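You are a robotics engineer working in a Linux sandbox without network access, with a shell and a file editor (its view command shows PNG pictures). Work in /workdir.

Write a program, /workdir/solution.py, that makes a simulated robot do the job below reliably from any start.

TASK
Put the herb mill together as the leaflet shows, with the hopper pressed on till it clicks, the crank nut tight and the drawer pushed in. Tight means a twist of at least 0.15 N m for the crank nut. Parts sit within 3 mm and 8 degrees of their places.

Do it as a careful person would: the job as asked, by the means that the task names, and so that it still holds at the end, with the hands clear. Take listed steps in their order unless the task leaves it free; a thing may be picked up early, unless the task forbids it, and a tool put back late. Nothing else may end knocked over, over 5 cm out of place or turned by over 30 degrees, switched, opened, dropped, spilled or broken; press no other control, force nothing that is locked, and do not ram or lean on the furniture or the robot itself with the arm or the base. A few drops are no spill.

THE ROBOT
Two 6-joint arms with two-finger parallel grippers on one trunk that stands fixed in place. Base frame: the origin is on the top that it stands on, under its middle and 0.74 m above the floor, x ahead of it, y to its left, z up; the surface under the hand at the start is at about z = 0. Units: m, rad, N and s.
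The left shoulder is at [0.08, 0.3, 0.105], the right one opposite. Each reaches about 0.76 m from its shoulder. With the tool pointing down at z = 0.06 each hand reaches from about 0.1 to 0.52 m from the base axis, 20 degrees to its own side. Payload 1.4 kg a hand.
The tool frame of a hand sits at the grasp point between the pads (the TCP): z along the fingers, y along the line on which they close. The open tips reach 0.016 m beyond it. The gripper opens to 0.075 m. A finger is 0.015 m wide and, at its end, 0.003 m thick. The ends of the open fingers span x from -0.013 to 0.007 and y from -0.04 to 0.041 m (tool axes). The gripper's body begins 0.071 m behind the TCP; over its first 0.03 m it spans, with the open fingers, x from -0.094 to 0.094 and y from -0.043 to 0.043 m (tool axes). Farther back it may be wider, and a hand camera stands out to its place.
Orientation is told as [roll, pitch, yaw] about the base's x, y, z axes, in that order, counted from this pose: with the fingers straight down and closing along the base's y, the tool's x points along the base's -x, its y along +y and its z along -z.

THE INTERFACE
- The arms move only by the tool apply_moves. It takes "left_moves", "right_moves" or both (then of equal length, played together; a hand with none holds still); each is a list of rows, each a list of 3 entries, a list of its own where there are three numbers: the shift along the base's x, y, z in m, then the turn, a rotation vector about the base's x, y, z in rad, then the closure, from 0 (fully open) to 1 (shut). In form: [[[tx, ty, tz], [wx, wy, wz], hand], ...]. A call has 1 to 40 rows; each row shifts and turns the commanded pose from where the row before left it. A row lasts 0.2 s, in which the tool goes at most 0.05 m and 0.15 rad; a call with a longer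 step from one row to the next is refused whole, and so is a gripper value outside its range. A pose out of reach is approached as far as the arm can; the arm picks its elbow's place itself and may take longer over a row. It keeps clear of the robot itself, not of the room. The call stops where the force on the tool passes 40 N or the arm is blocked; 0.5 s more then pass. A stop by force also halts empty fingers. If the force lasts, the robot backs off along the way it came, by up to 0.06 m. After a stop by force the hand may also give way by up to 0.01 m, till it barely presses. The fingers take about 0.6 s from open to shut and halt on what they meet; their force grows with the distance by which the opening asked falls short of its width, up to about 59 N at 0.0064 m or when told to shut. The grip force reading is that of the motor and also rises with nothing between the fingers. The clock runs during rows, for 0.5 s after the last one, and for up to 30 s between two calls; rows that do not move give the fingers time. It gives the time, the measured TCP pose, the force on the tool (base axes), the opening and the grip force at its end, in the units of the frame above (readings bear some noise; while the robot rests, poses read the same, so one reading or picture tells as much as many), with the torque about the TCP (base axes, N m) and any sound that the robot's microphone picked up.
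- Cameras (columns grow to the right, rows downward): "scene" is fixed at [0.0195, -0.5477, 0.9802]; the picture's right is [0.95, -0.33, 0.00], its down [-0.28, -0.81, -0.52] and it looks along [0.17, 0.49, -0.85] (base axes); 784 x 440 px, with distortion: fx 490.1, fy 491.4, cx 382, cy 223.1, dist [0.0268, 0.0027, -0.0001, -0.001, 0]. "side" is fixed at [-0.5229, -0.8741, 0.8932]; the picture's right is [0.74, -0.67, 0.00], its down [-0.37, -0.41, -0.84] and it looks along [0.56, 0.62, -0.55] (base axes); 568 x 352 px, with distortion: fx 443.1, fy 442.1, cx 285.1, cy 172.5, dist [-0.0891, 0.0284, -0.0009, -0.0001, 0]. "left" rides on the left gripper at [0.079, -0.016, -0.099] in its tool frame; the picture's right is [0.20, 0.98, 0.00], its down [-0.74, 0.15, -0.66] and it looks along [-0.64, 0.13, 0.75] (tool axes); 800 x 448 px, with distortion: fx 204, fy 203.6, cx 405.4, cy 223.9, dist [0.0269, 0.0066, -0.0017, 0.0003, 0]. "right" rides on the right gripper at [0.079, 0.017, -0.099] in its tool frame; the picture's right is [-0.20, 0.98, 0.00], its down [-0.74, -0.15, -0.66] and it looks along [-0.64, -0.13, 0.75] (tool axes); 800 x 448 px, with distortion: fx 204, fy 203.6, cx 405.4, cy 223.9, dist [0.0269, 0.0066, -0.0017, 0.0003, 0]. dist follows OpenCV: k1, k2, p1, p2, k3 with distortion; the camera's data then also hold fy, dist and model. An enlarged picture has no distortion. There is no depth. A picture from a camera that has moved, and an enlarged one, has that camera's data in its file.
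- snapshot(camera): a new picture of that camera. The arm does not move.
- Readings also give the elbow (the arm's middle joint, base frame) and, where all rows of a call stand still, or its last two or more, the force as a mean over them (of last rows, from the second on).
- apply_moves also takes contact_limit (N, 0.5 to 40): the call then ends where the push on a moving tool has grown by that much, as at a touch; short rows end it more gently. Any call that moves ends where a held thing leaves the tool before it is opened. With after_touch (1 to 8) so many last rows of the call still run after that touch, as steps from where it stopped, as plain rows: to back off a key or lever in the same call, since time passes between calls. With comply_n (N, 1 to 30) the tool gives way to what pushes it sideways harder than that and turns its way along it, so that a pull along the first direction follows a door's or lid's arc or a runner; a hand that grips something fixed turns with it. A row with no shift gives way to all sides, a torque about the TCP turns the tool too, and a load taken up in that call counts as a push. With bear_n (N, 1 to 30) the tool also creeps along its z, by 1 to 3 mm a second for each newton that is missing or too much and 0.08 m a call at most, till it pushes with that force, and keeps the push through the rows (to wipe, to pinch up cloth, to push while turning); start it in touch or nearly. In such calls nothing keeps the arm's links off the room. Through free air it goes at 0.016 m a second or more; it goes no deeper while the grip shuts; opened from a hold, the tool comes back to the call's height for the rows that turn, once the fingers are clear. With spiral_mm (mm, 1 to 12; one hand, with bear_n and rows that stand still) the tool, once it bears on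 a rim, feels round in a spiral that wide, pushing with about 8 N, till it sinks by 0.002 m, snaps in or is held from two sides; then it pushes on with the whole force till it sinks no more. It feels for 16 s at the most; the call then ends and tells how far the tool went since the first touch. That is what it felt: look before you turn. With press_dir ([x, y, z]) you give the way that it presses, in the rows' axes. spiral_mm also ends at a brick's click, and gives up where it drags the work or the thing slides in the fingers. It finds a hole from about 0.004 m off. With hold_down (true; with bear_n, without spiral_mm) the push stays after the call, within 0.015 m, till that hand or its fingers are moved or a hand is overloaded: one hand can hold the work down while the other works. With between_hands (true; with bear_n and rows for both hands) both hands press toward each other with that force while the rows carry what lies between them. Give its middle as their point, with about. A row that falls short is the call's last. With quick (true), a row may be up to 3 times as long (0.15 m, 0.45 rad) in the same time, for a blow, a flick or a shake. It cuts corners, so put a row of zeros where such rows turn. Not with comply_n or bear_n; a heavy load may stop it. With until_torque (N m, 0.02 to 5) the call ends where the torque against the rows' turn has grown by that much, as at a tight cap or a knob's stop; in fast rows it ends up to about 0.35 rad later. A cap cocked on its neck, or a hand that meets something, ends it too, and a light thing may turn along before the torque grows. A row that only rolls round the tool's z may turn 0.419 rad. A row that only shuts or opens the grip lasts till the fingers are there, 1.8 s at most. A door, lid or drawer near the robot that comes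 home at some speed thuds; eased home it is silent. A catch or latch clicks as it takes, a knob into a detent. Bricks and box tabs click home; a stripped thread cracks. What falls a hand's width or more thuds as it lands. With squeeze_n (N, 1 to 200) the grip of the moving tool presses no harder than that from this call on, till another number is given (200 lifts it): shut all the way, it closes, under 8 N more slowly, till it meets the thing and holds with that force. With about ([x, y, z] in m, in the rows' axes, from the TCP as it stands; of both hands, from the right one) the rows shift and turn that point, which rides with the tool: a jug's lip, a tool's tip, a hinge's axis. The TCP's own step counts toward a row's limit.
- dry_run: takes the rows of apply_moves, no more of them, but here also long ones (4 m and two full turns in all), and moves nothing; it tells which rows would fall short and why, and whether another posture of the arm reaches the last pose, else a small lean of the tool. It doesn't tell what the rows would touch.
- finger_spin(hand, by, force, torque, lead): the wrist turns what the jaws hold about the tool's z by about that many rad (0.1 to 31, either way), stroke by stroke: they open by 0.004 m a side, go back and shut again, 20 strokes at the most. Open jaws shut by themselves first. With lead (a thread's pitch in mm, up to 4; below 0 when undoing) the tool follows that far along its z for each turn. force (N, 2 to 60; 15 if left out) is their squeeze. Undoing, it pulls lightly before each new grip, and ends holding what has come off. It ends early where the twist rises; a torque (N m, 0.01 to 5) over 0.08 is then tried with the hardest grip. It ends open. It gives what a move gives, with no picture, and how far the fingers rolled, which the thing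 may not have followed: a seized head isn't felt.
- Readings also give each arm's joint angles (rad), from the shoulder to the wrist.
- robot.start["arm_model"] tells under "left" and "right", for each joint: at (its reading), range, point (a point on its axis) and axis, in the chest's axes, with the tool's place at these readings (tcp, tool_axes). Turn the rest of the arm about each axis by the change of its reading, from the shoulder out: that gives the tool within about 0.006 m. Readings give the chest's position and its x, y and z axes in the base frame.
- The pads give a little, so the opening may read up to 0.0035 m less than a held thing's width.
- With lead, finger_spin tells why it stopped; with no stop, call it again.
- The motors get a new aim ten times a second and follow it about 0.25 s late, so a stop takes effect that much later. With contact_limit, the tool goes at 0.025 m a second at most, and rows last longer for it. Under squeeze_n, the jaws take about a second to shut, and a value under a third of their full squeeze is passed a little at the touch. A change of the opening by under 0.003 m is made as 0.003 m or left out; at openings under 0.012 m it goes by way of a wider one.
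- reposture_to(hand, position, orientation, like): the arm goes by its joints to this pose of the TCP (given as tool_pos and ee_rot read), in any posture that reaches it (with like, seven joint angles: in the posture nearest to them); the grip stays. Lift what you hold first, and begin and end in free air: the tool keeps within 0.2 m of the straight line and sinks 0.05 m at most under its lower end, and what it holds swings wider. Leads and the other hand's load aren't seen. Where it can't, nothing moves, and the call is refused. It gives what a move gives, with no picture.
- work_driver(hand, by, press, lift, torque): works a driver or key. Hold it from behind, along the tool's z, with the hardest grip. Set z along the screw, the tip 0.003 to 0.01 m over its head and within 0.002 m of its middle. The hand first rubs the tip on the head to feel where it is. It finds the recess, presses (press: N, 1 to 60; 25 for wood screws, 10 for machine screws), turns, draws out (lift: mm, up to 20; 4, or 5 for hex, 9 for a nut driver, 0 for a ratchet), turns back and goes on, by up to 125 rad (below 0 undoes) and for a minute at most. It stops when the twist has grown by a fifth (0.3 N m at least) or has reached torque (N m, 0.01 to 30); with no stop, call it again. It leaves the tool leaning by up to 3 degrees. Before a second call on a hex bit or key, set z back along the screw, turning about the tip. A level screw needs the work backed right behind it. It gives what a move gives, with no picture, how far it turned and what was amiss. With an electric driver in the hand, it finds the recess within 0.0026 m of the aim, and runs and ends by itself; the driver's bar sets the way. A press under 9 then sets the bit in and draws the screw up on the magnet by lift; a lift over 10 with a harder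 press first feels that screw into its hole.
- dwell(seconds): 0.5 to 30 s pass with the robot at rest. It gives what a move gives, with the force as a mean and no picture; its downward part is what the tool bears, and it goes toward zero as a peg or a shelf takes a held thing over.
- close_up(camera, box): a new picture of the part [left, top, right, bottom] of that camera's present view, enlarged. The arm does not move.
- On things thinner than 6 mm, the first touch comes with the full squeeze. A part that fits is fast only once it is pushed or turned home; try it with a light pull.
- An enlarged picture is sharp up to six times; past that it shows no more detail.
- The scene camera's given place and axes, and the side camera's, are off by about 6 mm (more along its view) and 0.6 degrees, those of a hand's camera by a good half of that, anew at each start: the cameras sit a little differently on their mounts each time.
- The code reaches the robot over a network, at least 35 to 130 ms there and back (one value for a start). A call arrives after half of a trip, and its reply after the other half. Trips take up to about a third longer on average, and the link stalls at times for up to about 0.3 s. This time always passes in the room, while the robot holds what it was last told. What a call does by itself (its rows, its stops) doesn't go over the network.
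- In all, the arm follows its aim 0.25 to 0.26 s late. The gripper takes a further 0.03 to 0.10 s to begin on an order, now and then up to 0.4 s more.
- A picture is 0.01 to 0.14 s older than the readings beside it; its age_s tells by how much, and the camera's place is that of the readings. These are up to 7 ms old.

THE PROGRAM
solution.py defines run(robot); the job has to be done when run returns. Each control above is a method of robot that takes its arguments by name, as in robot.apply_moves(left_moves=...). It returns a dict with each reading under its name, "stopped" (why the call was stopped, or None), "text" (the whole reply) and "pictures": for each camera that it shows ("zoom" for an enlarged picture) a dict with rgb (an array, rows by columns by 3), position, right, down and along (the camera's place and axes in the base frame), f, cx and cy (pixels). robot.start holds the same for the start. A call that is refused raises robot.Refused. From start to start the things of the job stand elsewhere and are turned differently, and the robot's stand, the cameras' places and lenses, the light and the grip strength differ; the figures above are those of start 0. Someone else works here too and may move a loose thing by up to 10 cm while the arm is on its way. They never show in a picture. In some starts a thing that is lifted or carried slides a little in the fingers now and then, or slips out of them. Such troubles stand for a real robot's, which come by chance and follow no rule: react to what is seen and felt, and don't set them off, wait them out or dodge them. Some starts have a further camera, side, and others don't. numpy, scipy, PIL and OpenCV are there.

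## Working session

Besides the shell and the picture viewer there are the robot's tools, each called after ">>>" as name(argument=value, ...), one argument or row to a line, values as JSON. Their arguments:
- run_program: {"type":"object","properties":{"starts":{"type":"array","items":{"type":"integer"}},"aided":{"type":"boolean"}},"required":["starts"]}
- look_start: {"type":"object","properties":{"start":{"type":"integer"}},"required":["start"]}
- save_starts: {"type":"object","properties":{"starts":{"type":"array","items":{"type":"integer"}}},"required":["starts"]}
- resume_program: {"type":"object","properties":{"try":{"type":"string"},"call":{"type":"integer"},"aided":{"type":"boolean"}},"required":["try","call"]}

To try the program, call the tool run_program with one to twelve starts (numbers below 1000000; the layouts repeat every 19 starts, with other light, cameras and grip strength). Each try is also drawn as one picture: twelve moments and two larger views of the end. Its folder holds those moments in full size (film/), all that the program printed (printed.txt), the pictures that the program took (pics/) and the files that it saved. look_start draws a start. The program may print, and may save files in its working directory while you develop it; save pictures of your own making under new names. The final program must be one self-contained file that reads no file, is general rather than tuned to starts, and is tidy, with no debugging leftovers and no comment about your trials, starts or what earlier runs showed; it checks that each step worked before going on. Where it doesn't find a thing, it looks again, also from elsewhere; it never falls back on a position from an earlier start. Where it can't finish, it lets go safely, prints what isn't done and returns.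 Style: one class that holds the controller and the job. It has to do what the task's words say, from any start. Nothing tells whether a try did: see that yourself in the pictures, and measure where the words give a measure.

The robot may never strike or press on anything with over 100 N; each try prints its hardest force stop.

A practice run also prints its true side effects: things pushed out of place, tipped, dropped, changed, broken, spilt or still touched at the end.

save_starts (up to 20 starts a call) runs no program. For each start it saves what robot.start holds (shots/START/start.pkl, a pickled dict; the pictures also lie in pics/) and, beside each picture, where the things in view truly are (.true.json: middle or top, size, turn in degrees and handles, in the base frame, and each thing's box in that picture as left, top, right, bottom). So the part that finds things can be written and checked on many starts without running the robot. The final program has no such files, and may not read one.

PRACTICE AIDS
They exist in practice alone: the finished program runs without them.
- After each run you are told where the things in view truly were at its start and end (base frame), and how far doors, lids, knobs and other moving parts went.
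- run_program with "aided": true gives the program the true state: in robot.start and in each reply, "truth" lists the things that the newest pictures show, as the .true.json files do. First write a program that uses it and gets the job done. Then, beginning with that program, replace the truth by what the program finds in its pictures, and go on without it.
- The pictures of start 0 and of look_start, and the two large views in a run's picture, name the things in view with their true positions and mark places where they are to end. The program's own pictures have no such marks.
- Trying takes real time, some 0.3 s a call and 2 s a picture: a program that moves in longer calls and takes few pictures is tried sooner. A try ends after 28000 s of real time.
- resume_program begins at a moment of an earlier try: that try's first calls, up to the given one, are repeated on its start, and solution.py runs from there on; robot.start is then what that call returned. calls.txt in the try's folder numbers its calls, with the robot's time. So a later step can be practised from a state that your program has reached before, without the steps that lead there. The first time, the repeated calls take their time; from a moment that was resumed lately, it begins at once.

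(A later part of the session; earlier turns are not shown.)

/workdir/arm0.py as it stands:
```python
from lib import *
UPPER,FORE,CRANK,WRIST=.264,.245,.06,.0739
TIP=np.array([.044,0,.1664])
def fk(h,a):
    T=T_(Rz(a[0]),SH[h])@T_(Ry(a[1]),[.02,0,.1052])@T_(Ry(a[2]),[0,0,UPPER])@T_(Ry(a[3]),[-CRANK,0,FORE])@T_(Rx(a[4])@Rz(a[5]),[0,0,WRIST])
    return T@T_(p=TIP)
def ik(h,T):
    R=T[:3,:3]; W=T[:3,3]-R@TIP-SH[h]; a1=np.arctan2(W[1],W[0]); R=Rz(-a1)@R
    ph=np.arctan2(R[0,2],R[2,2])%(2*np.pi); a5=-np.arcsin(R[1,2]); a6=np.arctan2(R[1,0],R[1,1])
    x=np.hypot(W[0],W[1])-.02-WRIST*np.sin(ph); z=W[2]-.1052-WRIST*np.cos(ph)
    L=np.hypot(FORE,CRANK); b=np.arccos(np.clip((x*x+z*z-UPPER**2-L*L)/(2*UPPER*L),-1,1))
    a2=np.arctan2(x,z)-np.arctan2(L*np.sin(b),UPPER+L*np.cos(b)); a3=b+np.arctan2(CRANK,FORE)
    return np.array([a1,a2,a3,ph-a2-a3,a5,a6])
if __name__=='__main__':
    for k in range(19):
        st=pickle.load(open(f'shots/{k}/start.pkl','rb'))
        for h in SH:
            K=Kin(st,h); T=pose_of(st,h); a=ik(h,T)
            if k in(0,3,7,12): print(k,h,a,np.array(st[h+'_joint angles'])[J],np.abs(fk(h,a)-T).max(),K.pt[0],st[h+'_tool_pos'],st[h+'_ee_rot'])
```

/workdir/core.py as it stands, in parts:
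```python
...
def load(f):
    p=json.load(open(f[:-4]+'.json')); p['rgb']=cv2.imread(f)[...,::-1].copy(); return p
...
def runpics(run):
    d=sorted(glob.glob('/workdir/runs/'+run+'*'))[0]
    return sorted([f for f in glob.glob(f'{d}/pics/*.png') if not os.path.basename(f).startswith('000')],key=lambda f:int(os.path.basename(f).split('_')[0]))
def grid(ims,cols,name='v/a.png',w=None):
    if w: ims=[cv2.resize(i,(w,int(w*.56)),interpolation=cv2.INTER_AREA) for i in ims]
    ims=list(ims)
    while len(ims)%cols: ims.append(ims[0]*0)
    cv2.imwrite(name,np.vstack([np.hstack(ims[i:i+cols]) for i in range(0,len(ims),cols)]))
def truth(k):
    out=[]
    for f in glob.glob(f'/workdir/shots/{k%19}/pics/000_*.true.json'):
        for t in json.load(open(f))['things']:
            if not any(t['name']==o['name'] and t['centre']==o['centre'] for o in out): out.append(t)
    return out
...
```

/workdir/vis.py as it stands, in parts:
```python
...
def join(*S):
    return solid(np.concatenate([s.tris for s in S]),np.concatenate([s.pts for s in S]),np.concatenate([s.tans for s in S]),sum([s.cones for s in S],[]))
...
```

```bash
cd /workdir; cat src/c_vision.py; cat core.py; cat lib.py
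```

```text
# ---------------------------------------------------------------- pictures

def make_view(picture, pose):
    rgb = np.asarray(picture["rgb"])
    return Record(rgb=rgb, image=np.sqrt(rgb.astype(np.float32) + 4) * 16, pose=pose, size=np.array(rgb.shape[1::-1]),
                  focal=np.array([picture["f"], picture.get("fy", picture["f"])]), dist=picture.get("dist"),
                  centre=np.array([picture["cx"], picture["cy"]]), layers={})


def through_lens(view, local):
    """Pixels of points in the camera's frame."""
    depth = np.maximum(local[..., Z], 1e-3)
    x, y = local[..., X] / depth, local[..., Y] / depth
    if view.dist is not None:
        k1, k2, p1, p2, k3 = view.dist
        r2 = x * x + y * y
        capped = np.minimum(r2, 6)
        gain = 1 + capped * (k1 + capped * (k2 + capped * k3)) + 2 * (p1 * y + p2 * x)
        x, y = x * gain + p2 * r2, y * gain + p1 * r2
    return np.stack([x * view.focal[0] + view.centre[0], y * view.focal[1] + view.centre[1]], -1)


def pixels(view, points):
    return through_lens(view, moved(inverse(view.pose), points))


def in_picture(view, uv, margin=3):
    return ((uv > margin) & (uv < view.size - 1 - margin)).all(-1)


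def sample(image, uv):
    uv = np.clip(uv, -9, 9999).astype(np.float32)
    return cv2.remap(image, uv[..., 0], uv[..., 1], cv2.INTER_LINEAR, borderMode=cv2.BORDER_REPLICATE)


def blurred(view, sigma):
    if sigma not in view.layers:
        view.layers[sigma] = cv2.GaussianBlur(view.image, (0, 0), sigma)
    return view.layers[sigma]


def likeness(colours, paint):
    """How well colours fit a paint, from 0 to 1."""
    red, green, blue = np.moveaxis(2 * np.log(colours), -1, 0)
    redness, blueness, limits = red - green, red + blue - 2 * green, PAINTS[paint]
    within = np.minimum(np.minimum(redness - limits[..., 0], limits[..., 1] - redness),
                        np.minimum(blueness - limits[..., 2], limits[..., 3] - blueness))
    return np.clip(.5 + within / .08, 0, 1)


def evidence(view, level):
    """Where edges of eight directions and each paint lie near, at 2 ** level pixels to the cell."""
    if ("cells", level) not in view.layers:
        if level == 1:
            image = cv2.resize(blurred(view, .7), None, fx=.5, fy=.5, interpolation=cv2.INTER_AREA)
            gx, gy = (cv2.Sobel(image, -1, *order) / 4 for order in ((1, 0), (0, 1)))
            xx, yy, xy = (gx * gx).sum(2), (gy * gy).sum(2), (gx * gy).sum(2)
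            strength = np.clip((np.sqrt(np.hypot(xx - yy, 2 * xy)) - 4) / 14, 0, 1)
            doubled = np.arctan2(2 * xy, xx - yy)
            cells = [strength * np.clip(np.cos(doubled - i * np.float32(PI / 4)) * 2.5 - 1.3, 0, 1) for i in range(8)]
            cells += [likeness(image, paint) for paint in range(len(PAINTS))]
        else:
            evidence(view, level - 1)
            cells = [np.ascontiguousarray(cv2.dilate(cell, np.ones((2, 2)), anchor=(0, 0))[::2, ::2])
                     for cell in view.layers["cells", level - 1]]
        view.layers["cells", level] = cells
    if ("near", level) not in view.layers:
        view.layers["near", level] = np.array([
            (cv2.blur(cv2.dilate(cell, np.ones((3, 3))), (3, 3)) * 2 + cv2.GaussianBlur(cell, (3, 3), 0)) / 2.6
            for cell in view.layers["cells", level]])
    return view.layers["near", level]


def cast(eye, targets, faces):
    """For the ray through each target, the first face it meets and how near: 1 at the target, 0 for none."""
    a, b, c = (faces - eye).astype(np.float32).swapaxes(0, 1)
    planes = np.cross(b, c), np.cross(c, a), np.cross(a, b)
    volume = (planes[0] * a).sum(1, keepdims=True)
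    volume[np.abs(volume) < 1e-13] = np.inf
    u, v, w = ((targets - eye).astype(np.float32) @ (plane / volume).T for plane in planes)
    nearness = (u + v + w) * (np.minimum(np.minimum(u, v), w) >= 0)
    first = nearness.argmax(1)
    return first, nearness[np.arange(len(first)), first]


def outline(shape, eye):
    """Points and tangents of the shape's edges and of its outline as seen from the eye."""
    points, tangents = [shape.points], [shape.tangents]
    for pose, (r0, z0, r1, z1, count) in shape.cones:
        x, y, z = moved(inverse(pose), eye)
        cosine = (r0 + (r1 - r0) * (z - z0) / (z1 - z0)) / (np.hypot(x, y) + 1e-9)
        for side in (1, -1) if abs(cosine) < .98 else ():
            angle = np.arctan2(y, x) + side * np.arccos(cosine)
            a, b = moved(pose, [(r * np.cos(angle), r * np.sin(angle), h) for r, h in ((r0, z0), (r1, z1))])
            points.append(a + np.outer((np.arange(count) + .5) / count, b - a))
            tangents.append(np.tile(unit(b - a), (count, 1)))
    return np.concatenate(points), np.concatenate(tangents)


def visible_marks(view, shape, pose, cover, most):
    """The shape's edge points that the view should show past the cover, with the paints on their two sides."""
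    eye = moved(inverse(pose), view.pose[:3, 3])
    points, tangents = outline(shape, eye)
    local = moved(inverse(view.pose) @ pose, points)
    keep = in_picture(view, through_lens(view, local)) & (local[:, Z] > .02)
    keep = np.flatnonzero(keep & (np.abs((unit(points - eye) * tangents).sum(1)) < .95))
    keep = keep[thinned(len(keep), 2 * most)]
    if not len(keep):
        return None
    points, tangents = points[keep], tangents[keep]
    away = norm(points - eye, axis=1)
    faces = np.concatenate([shape.faces, moved(inverse(pose), cover.reshape(-1, 3)).reshape(-1, 3, 3)])
    clear = cast(eye, points, faces)[1] * (1 - .0012 / away) < 1
    if clear.sum() < 12:
        return None
    points, tangents, away = points[clear], tangents[clear], away[clear]
    scale = view.focal[0] / np.median(local[keep, Z])
    aside = max(.0007, 2 / scale)
    across = unit(np.cross(tangents, points - eye)) * aside
    sides = []
    for side in (-1, 1):
        face, nearness = cast(eye, points + side * across, shape.faces)
        sides.append(np.where(nearness > .8, shape.paints[face], ANY))
    return Record(points=points, tangents=tangents, sides=np.array(sides), scale=scale, aside=aside * scale)


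def projected_marks(view, marks, pose):
    """The marks' pixels and normals, and how far they move along these for a twist of the pose."""
    points = moved(pose, marks.points)
    uv, *stepped = pixels(view, points + np.vstack([np.zeros(3), np.eye(3) * 1e-6])[:, None])
    slopes = (np.stack(stepped, -1) - uv[..., None]) / 1e-6
    along = unit(np.einsum("nij,nj->ni", slopes, marks.tangents @ pose[:3, :3].T))
    normals = along[:, ::-1] * [1, -1]
    pull = np.einsum("ni,nij->nj", normals, slopes)
    return uv, normals, np.c_[pull, np.cross(points - pose[:3, 3], pull)]


def find_edges(view, marks, uv, normals, reach):
    """The offset along each normal to the likeliest edge within about reach pixels, and its quality."""
    step = max(.5, reach / 6)
    offsets = np.arange(-20, 21) * step
    image = blurred(view, .7 if step < 1 else 1.2 if step < 2.5 else 2.5)
    line = uv[:, None] + offsets[:, None] * normals[:, None]
    along = normals[:, None, ::-1] * [-1, 1] * np.clip(1.5 * step, 1.5, 4)
    profile = sum(sample(image, line + k * along) for k in (-1, 0, 1)) / 3
    span = 2 if step < .8 else 1
    contrast = norm(np.roll(profile, -span, 1) - np.roll(profile, span, 1), axis=2)
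    quality = contrast ** 2 / (contrast ** 2 + 81) * (.8 + .2 * contrast / (contrast[:, 3:-3].max(1, keepdims=True) + 1e-6))
    quality *= (contrast >= np.roll(contrast, 1, 1)) & (contrast > np.roll(contrast, -1, 1))
    aside = int(np.clip(round(marks.aside / step), 2, 8))
    for side, paints in zip((-1, 1), marks.sides):
        quality *= .35 + .65 * np.roll(likeness(profile, paints[:, None]), -side * aside, 1)
    best = (quality * np.exp(-.5 * (offsets / reach) ** 2))[:, 5:-5].argmax(1) + 5
    rows = np.arange(len(best))
    a, b, c = (contrast[rows, best + k] for k in (-1, 0, 1))
    fraction = np.clip(.5 * (a - c) / np.minimum(a - 2 * b + c, -1e-6), -.5, .5)
    return offsets[best] + step * fraction, quality[rows, best] * in_picture(view, uv)


def rough_poses(view, marks, pose, covariance, rng):
    """The few best poses of a coarse-to-fine random search within the covariance, and their blur in pixels."""
    _, normals, slopes = projected_marks(view, marks, pose)
    root = np.linalg.cholesky(covariance)
    _, widths, axes = np.linalg.svd(slopes @ root / np.sqrt(len(slopes)), full_matrices=False)
    if widths[0] < 2:
        return [pose], 2 * widths[0]
    top = next(level for level in range(1, 7) if np.prod(np.maximum(1, 3 * widths / 2 ** level)) < 2500 or level == 6)
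    few = thinned(len(normals), 70)
    direction = np.round(np.arctan2(normals[few, 1], normals[few, 0]) / PI * 8).astype(int) % 8
    channels = np.vstack([direction, 8 + marks.sides[:, few]])
    to_twist = (root @ axes.T * (widths > .5)).T

    def rate(guesses, level):
        cells = evidence(view, level)
        uv = through_lens(view, moved(inverse(view.pose) @ nudged(pose, guesses @ to_twist), marks.points[few]))
        column, row = (np.clip((uv[..., k] + .5) / 2 ** level, 0, cells.shape[2 - k] - 1).astype(int) for k in (0, 1))
        edge, left, right = (cells[channel, row, column] for channel in channels)
        return ((.2 + edge) * (.3 + left) * (.3 + right)).mean(-1) / 2 - .003 * (guesses ** 2).sum(-1)

    def distinct(guesses, rating, apart, count):
        chosen = []
        for _ in range(count):
            chosen.append(guesses[rating.argmax()])
            rating = np.where(norm((guesses - chosen[-1]) * widths, axis=1) < apart, -np.inf, rating)
            if rating.max() < rate(chosen[0][None], level)[0] * .7:
                break
        return np.array(chosen)

    level = top
    guesses = rng.normal(size=(int(np.clip(3 * np.prod(np.maximum(1, 3 * widths / 2 ** top)), 200, 4000)), 6))
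    guesses *= np.clip(widths / 2 ** top, .3, 1.2) * (widths > .5)
    guesses[0] = 0
    seeds = distinct(guesses, rate(guesses, top), 1.5 * 2 ** top, 10)
    for level in np.repeat(range(top, 0, -1), 2):
        steps = rng.normal(size=(len(seeds), 50, 6)) * np.minimum(.5, .45 * 2 ** level / (widths + 1e-9)) * (widths > .5)
        steps[:, 0] = 0
        rating = rate(seeds[:, None] + steps, level)
        seeds, rating = seeds + steps[np.arange(len(seeds)), rating.argmax(1)], rating.max(1)
    return nudged(pose, distinct(seeds, rating, 4, 3) @ to_twist), 5


def refine(view, marks, pose, prior, covariance, reaches):
    """Draws the marks onto the picture's edges, held by the prior pose and its covariance."""
    stiffness = np.linalg.inv(covariance)
    for reach in reaches:
        uv, normals, slopes = projected_marks(view, marks, pose)
        errors, quality = find_edges(view, marks, uv, normals, reach)
        weights = quality / (reach ** 2 + (1.5 * errors) ** 2) * min(1, 150 / len(errors))
        information = slopes.T @ (slopes * weights[:, None])
        pull = slopes.T @ (weights * errors) + stiffness @ twist_between(pose, prior)
        pose = nudged(pose, np.linalg.solve(information + stiffness, pull))
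    twist = twist_between(prior, pose)
    return Record(pose=pose, information=information, marks=marks, surprise=twist @ stiffness @ twist,
                  score=np.mean(quality * np.exp(-.5 * (errors / reaches[-1]) ** 2)))


def match(view, shape, pose, covariance, cover, rng):
    """The best fit of a shape near a pose, or None where the view doesn't show it.

    The fit's covariance is the given one, widened by what the model's own errors allow.
    """
    marks = visible_marks(view, shape, pose, cover, 160)
    if marks is None:
        return None
    points = moved(pose, marks.points)
    middle = points.mean(0)
    ray, vague = middle - view.pose[:3, 3], .00012 + .2 / marks.scale
    share = vague / np.sqrt(points.var(0).sum())
    carry = lever(pose[:3, 3] - middle)
    covariance = covariance + carry @ block_diag(np.eye(3) * vague ** 2 + np.outer(ray, ray) * share ** 2,
                                                 np.eye(3) * share ** 2) @ carry.T
    fine = max(1, .00022 * marks.scale)
    starts, blur = rough_poses(view, marks, pose, covariance, rng)
    reaches = np.geomspace(max(blur, 2 * fine), 1.3 * fine, 4)
    fit = max((refine(view, marks, start, pose, covariance, reaches) for start in starts), key=merit)
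    marks = visible_marks(view, shape, fit.pose, cover, 260)
    if marks is None:
        return None
    fit = refine(view, marks, fit.pose, pose, covariance, fine * np.array([2.5, 1.8, 1.3, 1, 1]))
    fit.covariance = covariance
    return fit


def merit(fit):
    return -1 if fit is None else fit.score - .003 * fit.surprise

import glob,os,json,pickle,time,sys
for _f in ('a_geometry','b_shapes','c_vision'): exec(compile(open(f'/workdir/src/{_f}.py').read(),f'/workdir/src/{_f}.py','exec'))
np.set_printoptions(precision=4,suppress=True,linewidth=170)
def load(f):
    p=json.load(open(f[:-4]+'.json')); p['rgb']=cv2.imread(f)[...,::-1].copy(); return p
def camT(p):
    T=shift(p['position']); T[:3,:3]=Rotation.from_matrix(np.array([p['right'],p['down'],p['along']]).T).as_matrix(); return T
def runpics(run):
    d=sorted(glob.glob('/workdir/runs/'+run+'*'))[0]
    return sorted([f for f in glob.glob(f'{d}/pics/*.png') if not os.path.basename(f).startswith('000')],key=lambda f:int(os.path.basename(f).split('_')[0]))
def grid(ims,cols,name='v/a.png',w=None):
    if w: ims=[cv2.resize(i,(w,int(w*.56)),interpolation=cv2.INTER_AREA) for i in ims]
    ims=list(ims)
    while len(ims)%cols: ims.append(ims[0]*0)
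    cv2.imwrite(name,np.vstack([np.hstack(ims[i:i+cols]) for i in range(0,len(ims),cols)]))
def truth(k):
    out=[]
    for f in glob.glob(f'/workdir/shots/{k%19}/pics/000_*.true.json'):
        for t in json.load(open(f))['things']:
            if not any(t['name']==o['name'] and t['centre']==o['centre'] for o in out): out.append(t)
    return out
def drawfit(v,fits,text=''):
    im=v.rgb[...,::-1].copy()
    for fit in fits:
        if fit is None: continue
        for u in pixels(v,moved(fit.pose,fit.marks.points)): cv2.circle(im,tuple(int(round(a*16)) for a in np.clip(u,-99,9999)),18,(255,255,0) if fit.score>.3 else (255,0,255),-1,cv2.LINE_AA,4)
    cv2.putText(im,text,(4,24),0,.8,(0,255,255),2); return im
NOCOVER=np.zeros((0,3,3))
import numpy as np, cv2, time, pickle
from scipy.spatial.transform import Rotation as Rot
R0=np.diag([-1.,1.,-1.])
def rv(v): return Rot.from_rotvec(np.asarray(v,float)).as_matrix()
def logr(R): return Rot.from_matrix(R).as_rotvec()
def Rz(a): return rv([0,0,a])
def Ry(a): return rv([0,a,0])
def Rx(a): return rv([a,0,0])
def T_(R=None,p=None):
    T=np.eye(4)
    if R is not None: T[:3,:3]=R
    if p is not None: T[:3,3]=p
    return T
def inv(T): return T_(T[:3,:3].T,-T[:3,:3].T@T[:3,3])
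def pose_of(r,h): return T_(Rot.from_euler('xyz',r[h+'_ee_rot']).as_matrix()@R0, r[h+'_tool_pos'])
J=[0,1,3,4,5,6]
class Kin:
    def __init__(s,start,h):
        m=start['arm_model'][h]; c=np.array(start['chest position'])
        s.at=np.array(m['at'])[J]; s.rng=np.array(m['range'])[J]
        s.pt=np.array(m['point'])[J]+c; s.ax=np.array(m['axis'])[J]; s.ax/=np.linalg.norm(s.ax,axis=1)[:,None]
        s.T0=T_(Rot.from_matrix(np.array(m['tool_axes']).T).as_matrix(),np.array(m['tcp'])+c)
    def chain(s,q):
        T=np.eye(4); P=[];A=[]
        for i in range(6):
            P.append(T[:3,:3]@s.pt[i]+T[:3,3]); A.append(T[:3,:3]@s.ax[i])
            R=cv2.Rodrigues(s.ax[i]*(q[i]-s.at[i]))[0]
            T=T@T_(R,s.pt[i]-R@s.pt[i])
        return T@s.T0,np.array(P),np.array(A)
    def fk(s,q): return s.chain(q)[0]
    def jac(s,q):
        T,P,A=s.chain(q); return np.vstack([np.cross(A,T[:3,3]-P).T,A.T])
    def ik(s,T,q0=None,it=60):
        q=np.array(s.at if q0 is None else q0,float)
        for k in range(it):
            F,P,A=s.chain(q)
            e=np.r_[T[:3,3]-F[:3,3],0.3*logr(T[:3,:3]@F[:3,:3].T)]
            if np.linalg.norm(e)<1e-5: break
            Jm=np.vstack([np.cross(A,F[:3,3]-P).T,0.3*A.T])
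            dq=np.linalg.solve(Jm.T@Jm+1e-4*np.eye(6),Jm.T@e)
            q=q+dq*min(1,0.4/np.abs(dq).max())
        margin=min((q-s.rng[:,0]).min(),(s.rng[:,1]-q).min())
        return q,(margin if np.linalg.norm(e)<1e-3 else -9)
def camT(p): return T_(Rot.from_matrix(np.array([p['right'],p['down'],p['along']]).T).as_matrix(),p['position'])
def project(p,X,T=None):
    T=camT(p) if T is None else T
    Y=(np.atleast_2d(X)-T[:3,3])@T[:3,:3]
    x=Y[:,0]/Y[:,2]; y=Y[:,1]/Y[:,2]
    if 'dist' in p:
        k1,k2,p1,p2,k3=p['dist']; r2=x*x+y*y; d=1+k1*r2+k2*r2**2+k3*r2**3
        x,y=x*d+2*p1*x*y+p2*(r2+2*x*x),y*d+p1*(r2+2*y*y)+2*p2*x*y
    return np.c_[p['f']*x+p['cx'],p.get('fy',p['f'])*y+p['cy']]
SH={'left':np.array([0.06,0.3,0]),'right':np.array([0.06,-0.3,0])}
def tool_pose(h,p,tilt=0,roll=0,az=None):
    p=np.array(p,float); d=p-SH[h]
    if az is None: az=np.arctan2(d[1],d[0])
    return T_(Rz(az)@Ry(-tilt)@Rz(roll)@R0,p)
class Bot:
    def __init__(s,robot):
        s.robot=robot; s.r=robot.start; s.grip={'left':0,'right':0}
        st=robot.start if 'arm_model' in robot.start else pickle.load(open('/workdir/shots/0/start.pkl','rb'))
        s.kin={h:Kin(st,h) for h in SH}; s.log=[]
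        s.pic=dict(st['pictures'])
        s.mount={h:inv(pose_of(st,h))@camT(st['pictures'][h]) for h in SH}
    def pose(s,h): return pose_of(s.r,h)
    def q(s,h): return np.array(s.r[h+'_joint angles'])[J]
    def rows(s,h,rows,**k):
        for i in range(0,len(rows),40):
            s.r=s.robot.apply_moves(**{h+'_moves':rows[i:i+40]},**k)
            s.log.append((h,rows[i:i+40],k,{a:b for a,b in s.r.items() if a not in('pictures',)}))
            if s.r['stopped']: print('STOP',s.r['stopped']); break
        return s.r
    def line(s,h,dp,dr=(0,0,0),grip=None,step=0.03,still=0,**k):
        if grip is not None: s.grip[h]=grip
        dp=np.array(dp,float);dr=np.array(dr,float)
        n=int(max(1,np.ceil(np.linalg.norm(dp)/step),np.ceil(np.linalg.norm(dr)/0.12)))
        return s.rows(h,[[(dp/n).tolist(),(dr/n).tolist(),s.grip[h]]]*n+[[[0,0,0],[0,0,0],s.grip[h]]]*still,**k)
    def goto(s,h,T,it=1,**k):
        for i in range(it):
            C=s.pose(h); s.line(h,T[:3,3]-C[:3,3],logr(T[:3,:3]@C[:3,:3].T),**k)
    def jgoto(s,h,T):
        K=s.kin[h]; q0=s.q(h); q1,m=K.ik(T,q0)
        if m<0: print('unreachable',m,q1); return False
        n=int(np.abs(q1-q0).max()/0.06)+2
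        P=[K.fk(q0+(q1-q0)*i/n) for i in range(n+1)]
        s.rows(h,[[(b[:3,3]-a[:3,3]).tolist(),logr(b[:3,:3]@a[:3,:3].T).tolist(),s.grip[h]] for a,b in zip(P,P[1:])])
        return True
    def zoom(s,cam,X,rad):
        p=s.pic[cam]; T=s.pose(cam)@s.mount[cam] if cam in SH else camT(p)
        u,v=project(p,X,T)[0]; d=(np.array(X)-T[:3,3])@T[:3,2]; r=rad*p['f']/d
        H,W=p['rgb'].shape[:2]
        box=[int(max(0,u-r)),int(max(0,v-r)),int(min(W,u+r)),int(min(H,v+r))]
        try: z=s.robot.close_up(camera=cam,box=box)
        except s.robot.Refused as e: print('refused',e,box); return None
        s.log.append(('pic',cam,box,{k:v for k,v in z['pictures']['zoom'].items() if k!='rgb'},z.get('truth')))
        return z['pictures']['zoom']
    def snap(s,cam):
        z=s.robot.snapshot(camera=cam); s.log.append(('pic',cam,None,{k:v for k,v in z['pictures'][cam].items() if k!='rgb'},z.get('truth')))
        return z['pictures'][cam]
    def save(s): pickle.dump(s.log,open('log.pkl','wb'))
np.set_printoptions(precision=4,suppress=True,linewidth=160)
```

View /workdir/start0/pics/000_scene.png

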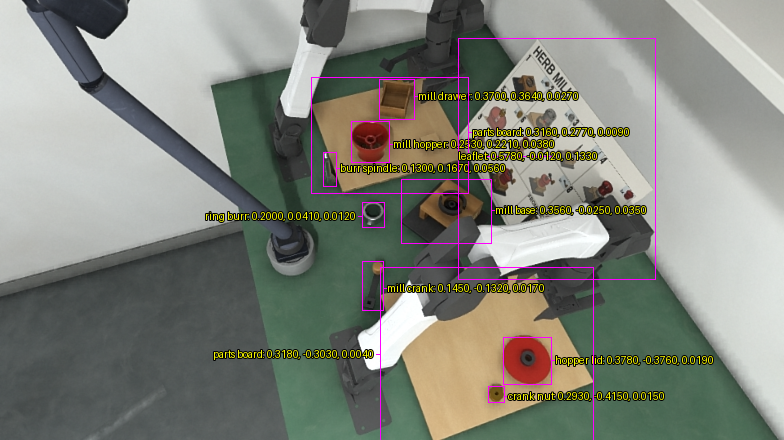

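```bash
cd /workdir; cat shots/0/pics/000_scene.true.json | head -80; ls runs runs/008*; ls runs/008*/pics | head; cat runs/008*/calls.txt | head; cat solution.py | head -60; cat off.py | head -70
```

```text
{"time_s": 0.0, "things": [{"name": "mill base", "centre": [0.356, -0.025, 0.035], "size": [0.15, 0.15, 0.07], "yaw": -60.0, "tilt": 0, "foot_top_z": [0.0, 0.07], "box": [401, 179, 491, 243]}, {"name": "ring burr", "centre": [0.2, 0.041, 0.012], "size": [0.06, 0.047, 0.024], "yaw": -126.0, "tilt": 0, "foot_top_z": [0.0, 0.024], "box": [362, 202, 384, 227]}, {"name": "burr spindle", "centre": [0.13, 0.167, 0.056], "size": [0.031, 0.031, 0.113], "yaw": 5.0, "tilt": 0, "foot_top_z": [0.0, 0.113], "box": [323, 152, 336, 186]}, {"name": "bearing bush", "centre": [0.327, -0.212, 0.018], "size": [0.023, 0.023, 0.019], "yaw": -63.0, "tilt": 0, "foot_top_z": [0.008, 0.027]}, {"name": "hopper lid", "centre": [0.378, -0.376, 0.019], "size": [0.09, 0.09, 0.021], "yaw": 75.0, "tilt": 0, "foot_top_z": [0.008, 0.029], "box": [503, 337, 551, 384]}, {"name": "mill crank", "centre": [0.145, -0.132, 0.017], "size": [0.098, 0.023, 0.034], "yaw": 58.0, "tilt": 0, "foot_top_z": [0.0, 0.034], "box": [362, 261, 383, 310]}, {"name": "mill drawer", "centre": [0.37, 0.364, 0.027], "size": [0.084, 0.113, 0.038], "yaw": 150.0, "tilt": 0, "foot_top_z": [0.008, 0.046], "box": [379, 79, 414, 119]}, {"name": "mill hopper", "centre": [0.253, 0.221, 0.038], "size": [0.09, 0.09, 0.06], "yaw": -71.0, "tilt": 0, "foot_top_z": [0.008, 0.068], "box": [351, 121, 389, 162]}, {"name": "crank nut", "centre": [0.293, -0.415, 0.015], "size": [0.026, 0.026, 0.014], "yaw": -161.0, "tilt": 0, "foot_top_z": [0.008, 0.022], "box": [488, 386, 504, 402]}, {"name": "parts board", "centre": [0.316, 0.277, 0.009], "size":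 [0.3, 0.33, 0.018], "yaw": -90.0, "tilt": 0, "foot_top_z": [0.0, 0.018], "box": [311, 77, 468, 193]}, {"name": "parts board", "centre": [0.318, -0.303, 0.004], "size": [0.3, 0.33, 0.008], "yaw": -90.0, "tilt": 0, "foot_top_z": [0.0, 0.008], "box": [380, 267, 593, 444]}, {"name": "leaflet", "centre": [0.578, -0.012, 0.133], "size": [0.42, 0.193, 0.265], "yaw": -90.0, "tilt": 0, "foot_top_z": [0.0, 0.265], "box": [458, 38, 655, 279]}]}runs:
002_start3
003_start0
004_start0
005_start0
005_start10
005_start8
006_start10
006_start14
006_start16
006_start5
007_start0
007_start16
007_start8
008_start0
008_start16
008_start8

runs/008_start0:
calls.txt
film
film.png
log.pkl
pics
printed.txt
solution.py

runs/008_start16:
calls.txt
film
film.png
log.pkl
pics
printed.txt
solution.py

runs/008_start8:
calls.txt
film
film.png
log.pkl
pics
printed.txt
solution.py
runs/008_start0/pics:
000_left.json
000_left.png
000_right.json
000_right.png
000_scene.json
000_scene.png
000_side.json
000_side.png

1 2.6 s apply_moves
2 3.8 s apply_moves
3 4.5 s apply_moves
4 5.3 s apply_moves
5 6.1 s apply_moves
6 6.9 s apply_moves
7 7.7 s apply_moves
8 8.5 s apply_moves
9 9.2 s apply_moves
10 10.0 s apply_moves
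import sys,os,json; sys.path.insert(0,'/workdir')
from arm0 import *
def run(robot):
    k=int(os.getcwd().split('start')[-1]); b=Bot(robot); log=[]
    c={h:ik(h,b.pose(h)) for h in SH}
    def cmd(h,a,still=0,n=None,**kw):
        n=n or int(max(np.abs(a-c[h]).max(),abs((a-c[h])[1:4].sum()))/.06)+1
        P=[fk(h,c[h]+(a-c[h])*i/n) for i in range(n+1)]
        b.rows(h,[[(y[:3,3]-x[:3,3]).tolist(),logr(y[:3,:3]@x[:3,:3].T).tolist(),b.grip[h]] for x,y in zip(P,P[1:])]+[[[0,0,0],[0,0,0],b.grip[h]]]*still,**kw)
        m=ik(h,b.pose(h)); c[h]=m.copy() if b.r['stopped'] else a.copy(); log.append((h,a.copy(),m,np.array(b.r[h+'_joint angles'])[J],b.r['t'],b.r[h+'_ft_force']))
        return m
    if k in (0,8):
        h='right' if k==0 else 'left'
        a=ik(h,tool_pose(h,[.35,-.1 if k==0 else .2,.17],.35)); cmd(h,a)
        for sg in (1,-1,1):
            cmd(h,c[h]+sg*.05)
            for i in range(2): cmd(h,c[h].copy())
            for s in (2,2,1,1,1): cmd(h,c[h]+sg*s*.001)
            for i in range(22): cmd(h,c[h]-sg*.003)
        rs=np.random.RandomState(k)
        for i in range(60):
            p=np.array([rs.uniform(.25,.4),rs.uniform(.0,.4)*(1 if h=='left' else -1),rs.uniform(.14,.2)]); a=ik(h,tool_pose(h,p,rs.uniform(.35,.6),rs.uniform(-.8,.8)))
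            if abs(a[3])<1.45:
                cmd(h,a); cmd(h,a+rs.choice([-1,1],6)*.06); 
    else:
        import shapes0 as S, vis
        from off import shift_search,fitdims
        tr={t['name']:t for t in json.load(open(f'/workdir/shots/{k}/pics/000_scene.true.json'))['things']}
        t=tr['mill base']; B=T_(Rz(np.radians(t['yaw'])),t['centre'][:2]+[0])@T_(p=[0,.013,0]); h='left'
        p=b.pose(h)[:3,3]; cmd(h,ik(h,tool_pose(h,[p[0],p[1],.18],.4)))
        az=np.radians(t['yaw']-90)
        for z in (.13,.095):
            cmd(h,ik(h,tool_pose(h,B[:3,3]+[0,0,z],.15,.0,az)))
            v=vis.view(b.snap(h)); B=shift_search(v,S.base(S.BASE),B,30,1); B=fitdims(S.base,S.BASE,[],[v],[B],reaches=(6,4,3,2,1.5))[1][0]; print(B)
        G=tool_pose(h,B[:3,3]+B[:3,2]*.076,.1,.0,az); a=ik(h,G); m=cmd(h,a); m=cmd(h,c[h]+.7*(a-m)); print(b.pose(h)-G); b.snap(h)
        b.grip[h]=1; cmd(h,c[h].copy(),still=4); print(b.r[h+'_finger_gap'],b.r[h+'_finger_force'],b.r[h+'_ft_force']); b.snap(h)
        G=fk(h,c[h]); P0=b.pose(h)
        for i in range(8):
            G=T_(p=[0,0,.005])@G; cmd(h,ik(h,G),still=2); print('up',(b.pose(h)-P0)[:3,3],logr(b.pose(h)[:3,:3]@P0[:3,:3].T),b.r[h+'_ft_force'],b.r[h+'_moment'])
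        b.snap(h); G=T_(p=[0,0,-.022])@G
        for i in range(12):
            G=T_(Rz(-.1)@G[:3,:3],G[:3,3]+[-.008,0,0]); cmd(h,ik(h,G),still=2); print('turn',(b.pose(h)-P0)[:3,3],logr(b.pose(h)[:3,:3]@P0[:3,:3].T),b.r[h+'_ft_force'],b.r[h+'_moment'],b.r[h+'_finger_gap'])
        b.snap(h); cmd(h,ik(h,b.pose(h))); b.grip[h]=0; cmd(h,c[h].copy(),still=4); cmd(h,ik(h,tool_pose(h,b.pose(h)[:3,3]+[0,0,.08],.4)))
    pickle.dump(log,open('log.pkl','wb'))
from vis import *
from lib import *
import json,glob,os
if os.path.exists("/workdir/v/a.png"): os.remove("/workdir/v/a.png")
def load(f):
    p=json.load(open(f[:-4]+'.json')); p['rgb']=cv2.imread(f)[...,::-1].copy(); return p
def runpics(run):
    d=sorted(glob.glob('/workdir/runs/'+run+'*'))[0]
    return sorted([f for f in glob.glob(f'{d}/pics/*.png') if not os.path.basename(f).startswith('000')],key=lambda f:int(os.path.basename(f).split('_')[0]))
def grid(ims,cols,name='v/a.png',w=None):
    if w: ims=[cv2.resize(i,(w,int(w*.56)),interpolation=cv2.INTER_AREA) for i in ims]
    ims=list(ims)
    while len(ims)%cols: ims.append(ims[0]*0)
    cv2.imwrite(name,np.vstack([np.hstack(ims[i:i+cols]) for i in range(0,len(ims),cols)]))
def pnp(v,X,uv):
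    K=np.array([[v.f[0],0,v.c[0]],[0,v.f[1],v.c[1]],[0,0,1]]); Ti=inv(v.T)
    ok,r,t=cv2.solvePnP(np.array(X,float),np.array(uv,float),K,v.dist if v.dist is None else np.array(v.dist),logr(Ti[:3,:3]).reshape(3,1).copy(),Ti[:3,3].reshape(3,1).copy(),True)
    return inv(T_(rv(r.ravel()),t.ravel()))
def fitdims(make,dims,free,views,poses,reaches=(12,8,5,3,2,2,1.5,1.5),prior=(.01,.1),sd=.003,hide=None):
    """Joint fit of dimensions and one pose for each view."""
    dims=dict(dims); d0=dict(dims); poses=list(poses); n=len(free)
    for reach in np.repeat(reaches,2):
        s=make(dims); alt=[make({**dims,k:dims[k]+1e-6}) for k in free]
        N=n+6*len(views); H=np.zeros((N,N)); g=np.zeros(N); st=[]
        for i,(v,T) in enumerate(zip(views,poses)):
            eye=moved(inv(T),v.T[:3,3]); P,D=outline(s,eye); X=moved(T,P)
            ok=inside(v,pixels(v,X),4); ok[ok]=unhidden(P[ok],eye,s.tris)
            if hide: ok[ok]=unhidden(X[ok],v.T[:3,3],hide[i])
            X=X[ok]; uv,t,nn=normals(v,X,D[ok]@T[:3,:3].T); e,q=find_edges(v,uv,t,nn,reach)
            Jm=np.zeros((len(X),N))
            for k,a in enumerate(alt):
                P2=outline(a,eye)[0]
                if len(P2)==len(P): Jm[:,k]=((pixels(v,moved(T,P2[ok]))-uv)*nn).sum(1)/1e-6
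            for k in range(6): Jm[:,n+6*i+k]=((pixels(v,moved(nudged(T,np.eye(6)[k]*1e-6,T[:3,3]),P[ok]))-uv)*nn).sum(1)/1e-6
            w=q/(1+(e/reach*1.5)**2)/reach**2
            H+=Jm.T@(Jm*w[:,None]); g+=Jm.T@(w*e); st.append('%.2f'%np.mean(q*np.exp(-.5*(e/1.5)**2)))
        W=np.r_[np.full(n,sd**-2),np.tile([prior[0]**-2]*3+[prior[1]**-2]*3,len(views))]
        g[:n]+=np.array([d0[k]-dims[k] for k in free])/sd**2
        x=np.linalg.solve(H+np.diag(W),g)
        for k,a in zip(free,x): dims[k]+=a
        poses=[nudged(T,x[n+6*i:n+6*i+6],T[:3,3]) for i,T in enumerate(poses)]
    print('match',st); print({k:round(float(dims[k])*1000,2) for k in free})
    return dims,poses
def shift_search(v,s,T,rng=120,step=3):
    P,D=seen_edges(v,s,T,most=150); uv,t,n=normals(v,moved(T,P),D@T[:3,:3].T)
    im=blurred(v,2.5); gx=cv2.Sobel(im,-1,1,0)/8*5; gy=cv2.Sobel(im,-1,0,1)/8*5
    o=np.stack(np.meshgrid(*[np.arange(-rng,rng+1,step)]*2),-1).reshape(-1,2)
    U=o[:,None]+uv; g=((sample(gx,U)*n[:,:1]+sample(gy,U)*n[:,1:])**2).sum(2); sc=(g/(g+200)*inside(v,U)).mean(1); b=o[sc.argmax()]
    c=moved(inv(v.T),moved(T,P).mean(0)); c2=np.r_[c[:2]+b/v.f*c[2],c[2]]
    ax=np.cross(c,c2)/np.linalg.norm(c)/np.linalg.norm(c2)
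    return v.T@T_(rv(ax))@inv(v.T)@T
```

```bash
cd /workdir; cat > t_lay.py <<'E'
from core import *
for k in range(19):
    T=truth(k); st=pickle.load(open(f'shots/{k}/start.pkl','rb'))
    s=' '.join('%s(%.0f,%.0f,%.0f|%.0f%s)'%(t['name'].split()[-1][:3] if t['name']!='ring burr' else 'rin',*(np.array(t['centre'])*1000),t['yaw'],'/%d'%t['tilt'] if t['tilt'] else '') for t in sorted(T,key=lambda t:t['name'].split()[-1]) if t['name'] not in('leaflet',))
    print(k,s,'L',np.round(st['left_tool_pos'],2),'R',np.round(st['right_tool_pos'],2))
E
python3 t_lay.py; ls runs/006_start10/pics | wc -l;  ls runs/005_start0/pics | wc -l
```

```text
0 bas(356,-25,35|-60) boa(316,277,9|-90) boa(318,-303,4|-90) rin(200,41,12|-126) bus(327,-212,18|-63) cra(145,-132,17|58) dra(370,364,27|150) hop(253,221,38|-71) lid(378,-376,19|75) nut(293,-415,15|-161) spi(130,167,56|5) L [0.4  0.29 0.11] R [ 0.4  -0.29  0.12]
1 bas(361,-128,35|-107) boa(335,175,9|-91) boa(325,-405,4|-91) rin(187,-72,12|-111) bus(631,-447,10|-152) cra(162,-450,25|-38) dra(225,197,27|-87) hop(421,204,38|13) lid(423,-573,16|68/8) nut(436,-288,15|-97) spi(379,343,56|61) L [0.4  0.29 0.11] R [ 0.4  -0.29  0.12]
44
90Traceback (most recent call last):
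  File "/workdir/t_lay.py", line 4, in <module>
    s=' '.join('%s(%.0f,%.0f,%.0f|%.0f%s)'%(t['name'].split()[-1][:3] if t['name']!='ring burr' else 'rin',*(np.array(t['centre'])*1000),t['yaw'],'/%d'%t['tilt'] if t['tilt'] else '') for t in sorted(T,key=lambda t:t['name'].split()[-1]) if t['name'] not in('leaflet',))
  File "/workdir/t_lay.py", line 4, in <genexpr>
    s=' '.join('%s(%.0f,%.0f,%.0f|%.0f%s)'%(t['name'].split()[-1][:3] if t['name']!='ring burr' else 'rin',*(np.array(t['centre'])*1000),t['yaw'],'/%d'%t['tilt'] if t['tilt'] else '') for t in sorted(T,key=lambda t:t['name'].split()[-1]) if t['name'] not in('leaflet',))
                                                                                                                                         ~^^^^^^^
KeyError: 'yaw'
```

```bash
cd /workdir; cat mont.py; python3 - <<'E'
from core import *
fs=runpics('005_start0'); print(len(fs))
ims=[]
for i,f in enumerate(fs[:36]):
    im=cv2.imread(f); cv2.putText(im,str(i),(4,60),0,2,(0,255,255),4); ims.append(im)
grid(ims,6,w=320)
E
```

```text
import sys,cv2,numpy as np,glob,os
# usage: mont.py rundir cols width idx...   (idx: n-th picture after the start ones, or a glob in the run folder)
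if os.path.exists('v/a.png'): os.remove('v/a.png')
d=sorted(glob.glob('runs/'+sys.argv[1]+'*'))[0]; cols=int(sys.argv[2]); w=int(sys.argv[3]); ims=[]
allp=sorted([f for f in glob.glob(f'{d}/pics/*.png') if not os.path.basename(f).startswith('000')],key=lambda f:int(os.path.basename(f).split('_')[0]))
for k in sys.argv[4:]:
    for f in ([allp[int(k)-1]] if k.isdigit() else sorted(glob.glob(f'{d}/{k}'))):
        im=cv2.imread(f); im=cv2.resize(im,(w,int(w*0.56)),interpolation=cv2.INTER_AREA); cv2.putText(im,k if k.isdigit() else os.path.basename(f)[:-4],(4,18),0,0.6,(0,255,255),2); ims.append(im)
while len(ims)%cols: ims.append(ims[0]*0)
cv2.imwrite('v/a.png',np.vstack([np.hstack(ims[i:i+cols]) for i in range(0,len(ims),cols)]))
41
```

View /workdir/v/a.png

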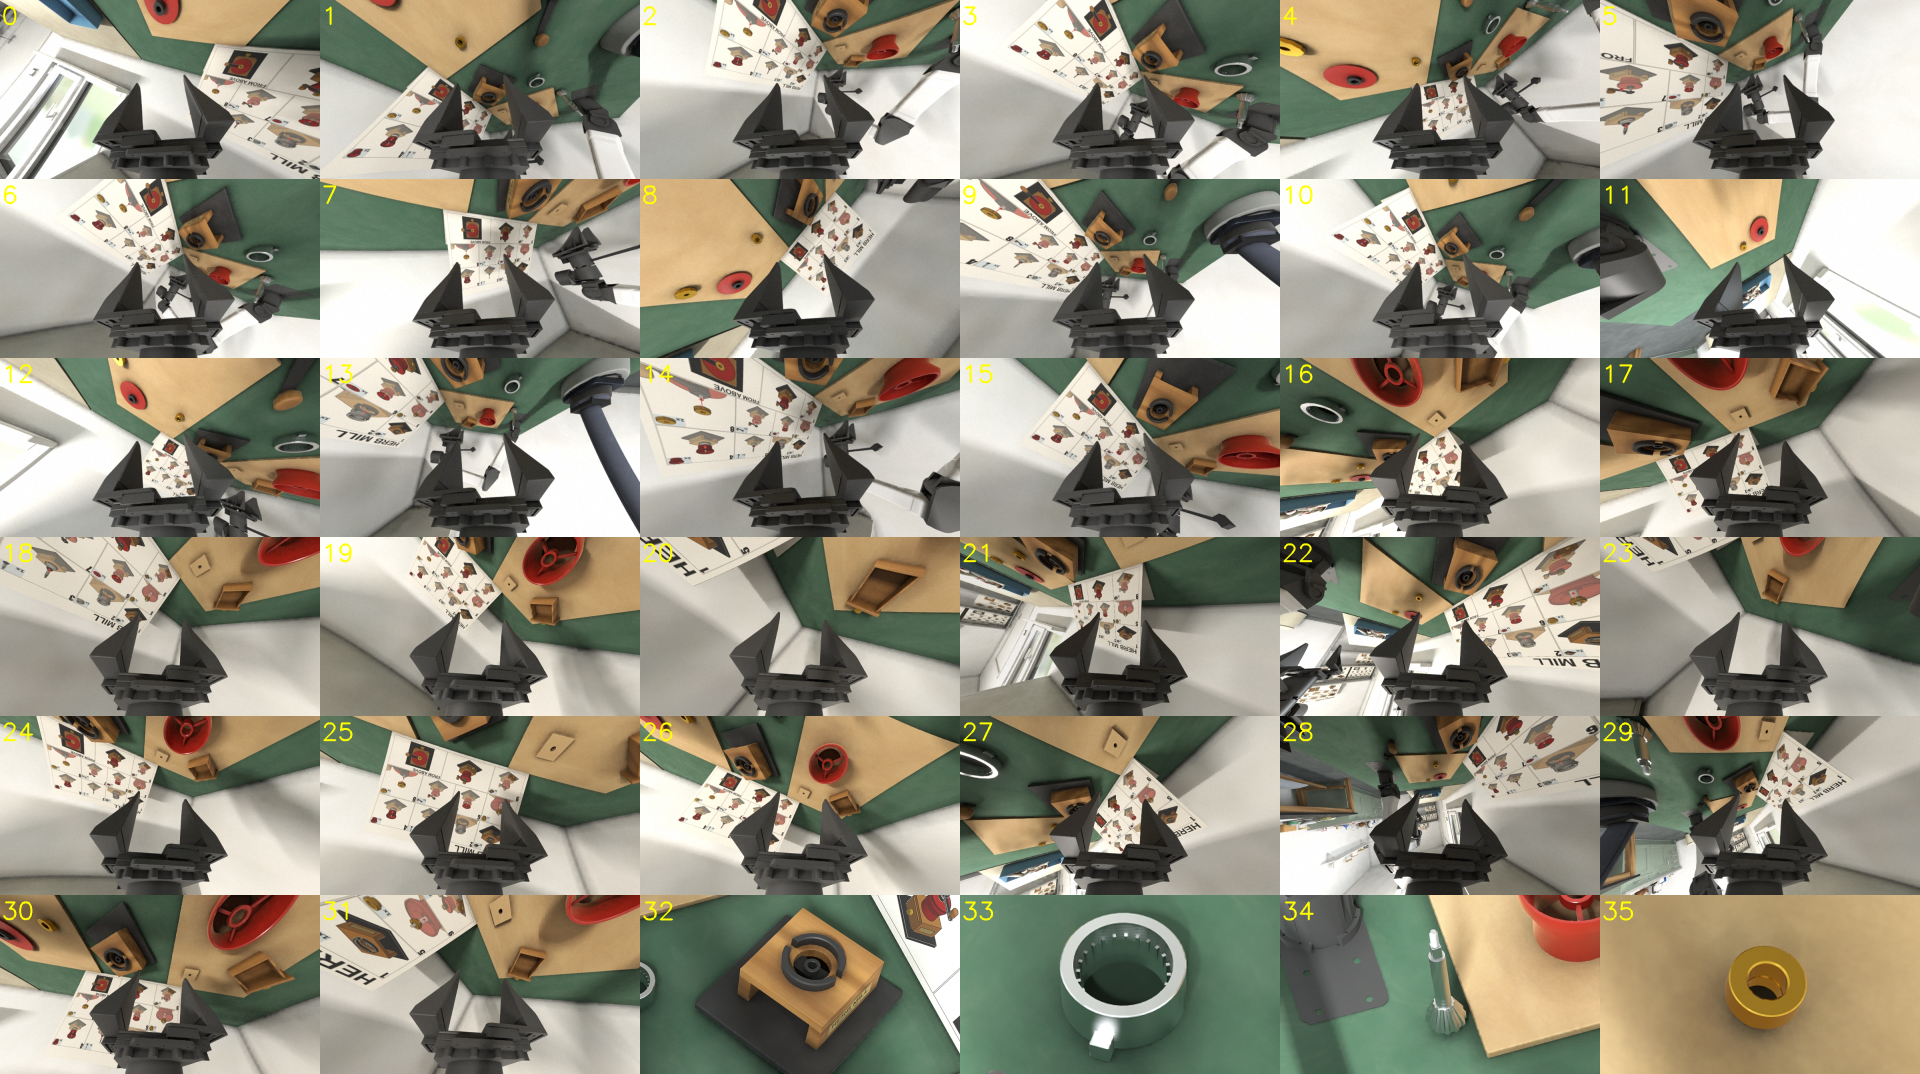

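```bash
cd /workdir; cat > t_lay.py <<'E'
from core import *
for k in range(19):
    T=truth(k); st=pickle.load(open(f'shots/{k}/start.pkl','rb'))
    s=' '.join('%s(%.0f,%.0f,%.0f|%.0f%s)'%(t['name'].split()[-1][:3] if t['name']!='ring burr' else 'rin',*(np.array(t['centre'])*1000),t.get('yaw',999),'/%d'%t['tilt'] if t['tilt'] else '') for t in sorted(T,key=lambda t:t['name'].split()[-1]) if t['name'] not in('leaflet',))
    print(k,s,'L',np.round(st['left_tool_pos'],2),'R',np.round(st['right_tool_pos'],2))
E
python3 t_lay.py; python3 - <<'E'
from core import *
fs=runpics('005_start0'); grid([cv2.imread(f) for f in fs[36:41]]+[cv2.imread(runpics('005_start8')[33])],3,w=600)
E
```

```text
0 bas(356,-25,35|-60) boa(316,277,9|-90) boa(318,-303,4|-90) rin(200,41,12|-126) bus(327,-212,18|-63) cra(145,-132,17|58) dra(370,364,27|150) hop(253,221,38|-71) lid(378,-376,19|75) nut(293,-415,15|-161) spi(130,167,56|5) L [0.4  0.29 0.11] R [ 0.4  -0.29  0.12]
1 bas(361,-128,35|-107) boa(335,175,9|-91) boa(325,-405,4|-91) rin(187,-72,12|-111) bus(631,-447,10|-152) cra(162,-450,25|-38) dra(225,197,27|-87) hop(421,204,38|13) lid(423,-573,16|68/8) nut(436,-288,15|-97) spi(379,343,56|61) L [0.4  0.29 0.11] R [ 0.4  -0.29  0.12]Traceback (most recent call last):
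  File "/workdir/t_lay.py", line 4, in <module>
    s=' '.join('%s(%.0f,%.0f,%.0f|%.0f%s)'%(t['name'].split()[-1][:3] if t['name']!='ring burr' else 'rin',*(np.array(t['centre'])*1000),t.get('yaw',999),'/%d'%t['tilt'] if t['tilt'] else '') for t in sorted(T,key=lambda t:t['name'].split()[-1]) if t['name'] not in('leaflet',))
  File "/workdir/t_lay.py", line 4, in <genexpr>
    s=' '.join('%s(%.0f,%.0f,%.0f|%.0f%s)'%(t['name'].split()[-1][:3] if t['name']!='ring burr' else 'rin',*(np.array(t['centre'])*1000),t.get('yaw',999),'/%d'%t['tilt'] if t['tilt'] else '') for t in sorted(T,key=lambda t:t['name'].split()[-1]) if t['name'] not in('leaflet',))
                                                                                                                                                                             ~^^^^^^^^
KeyError: 'tilt'
```

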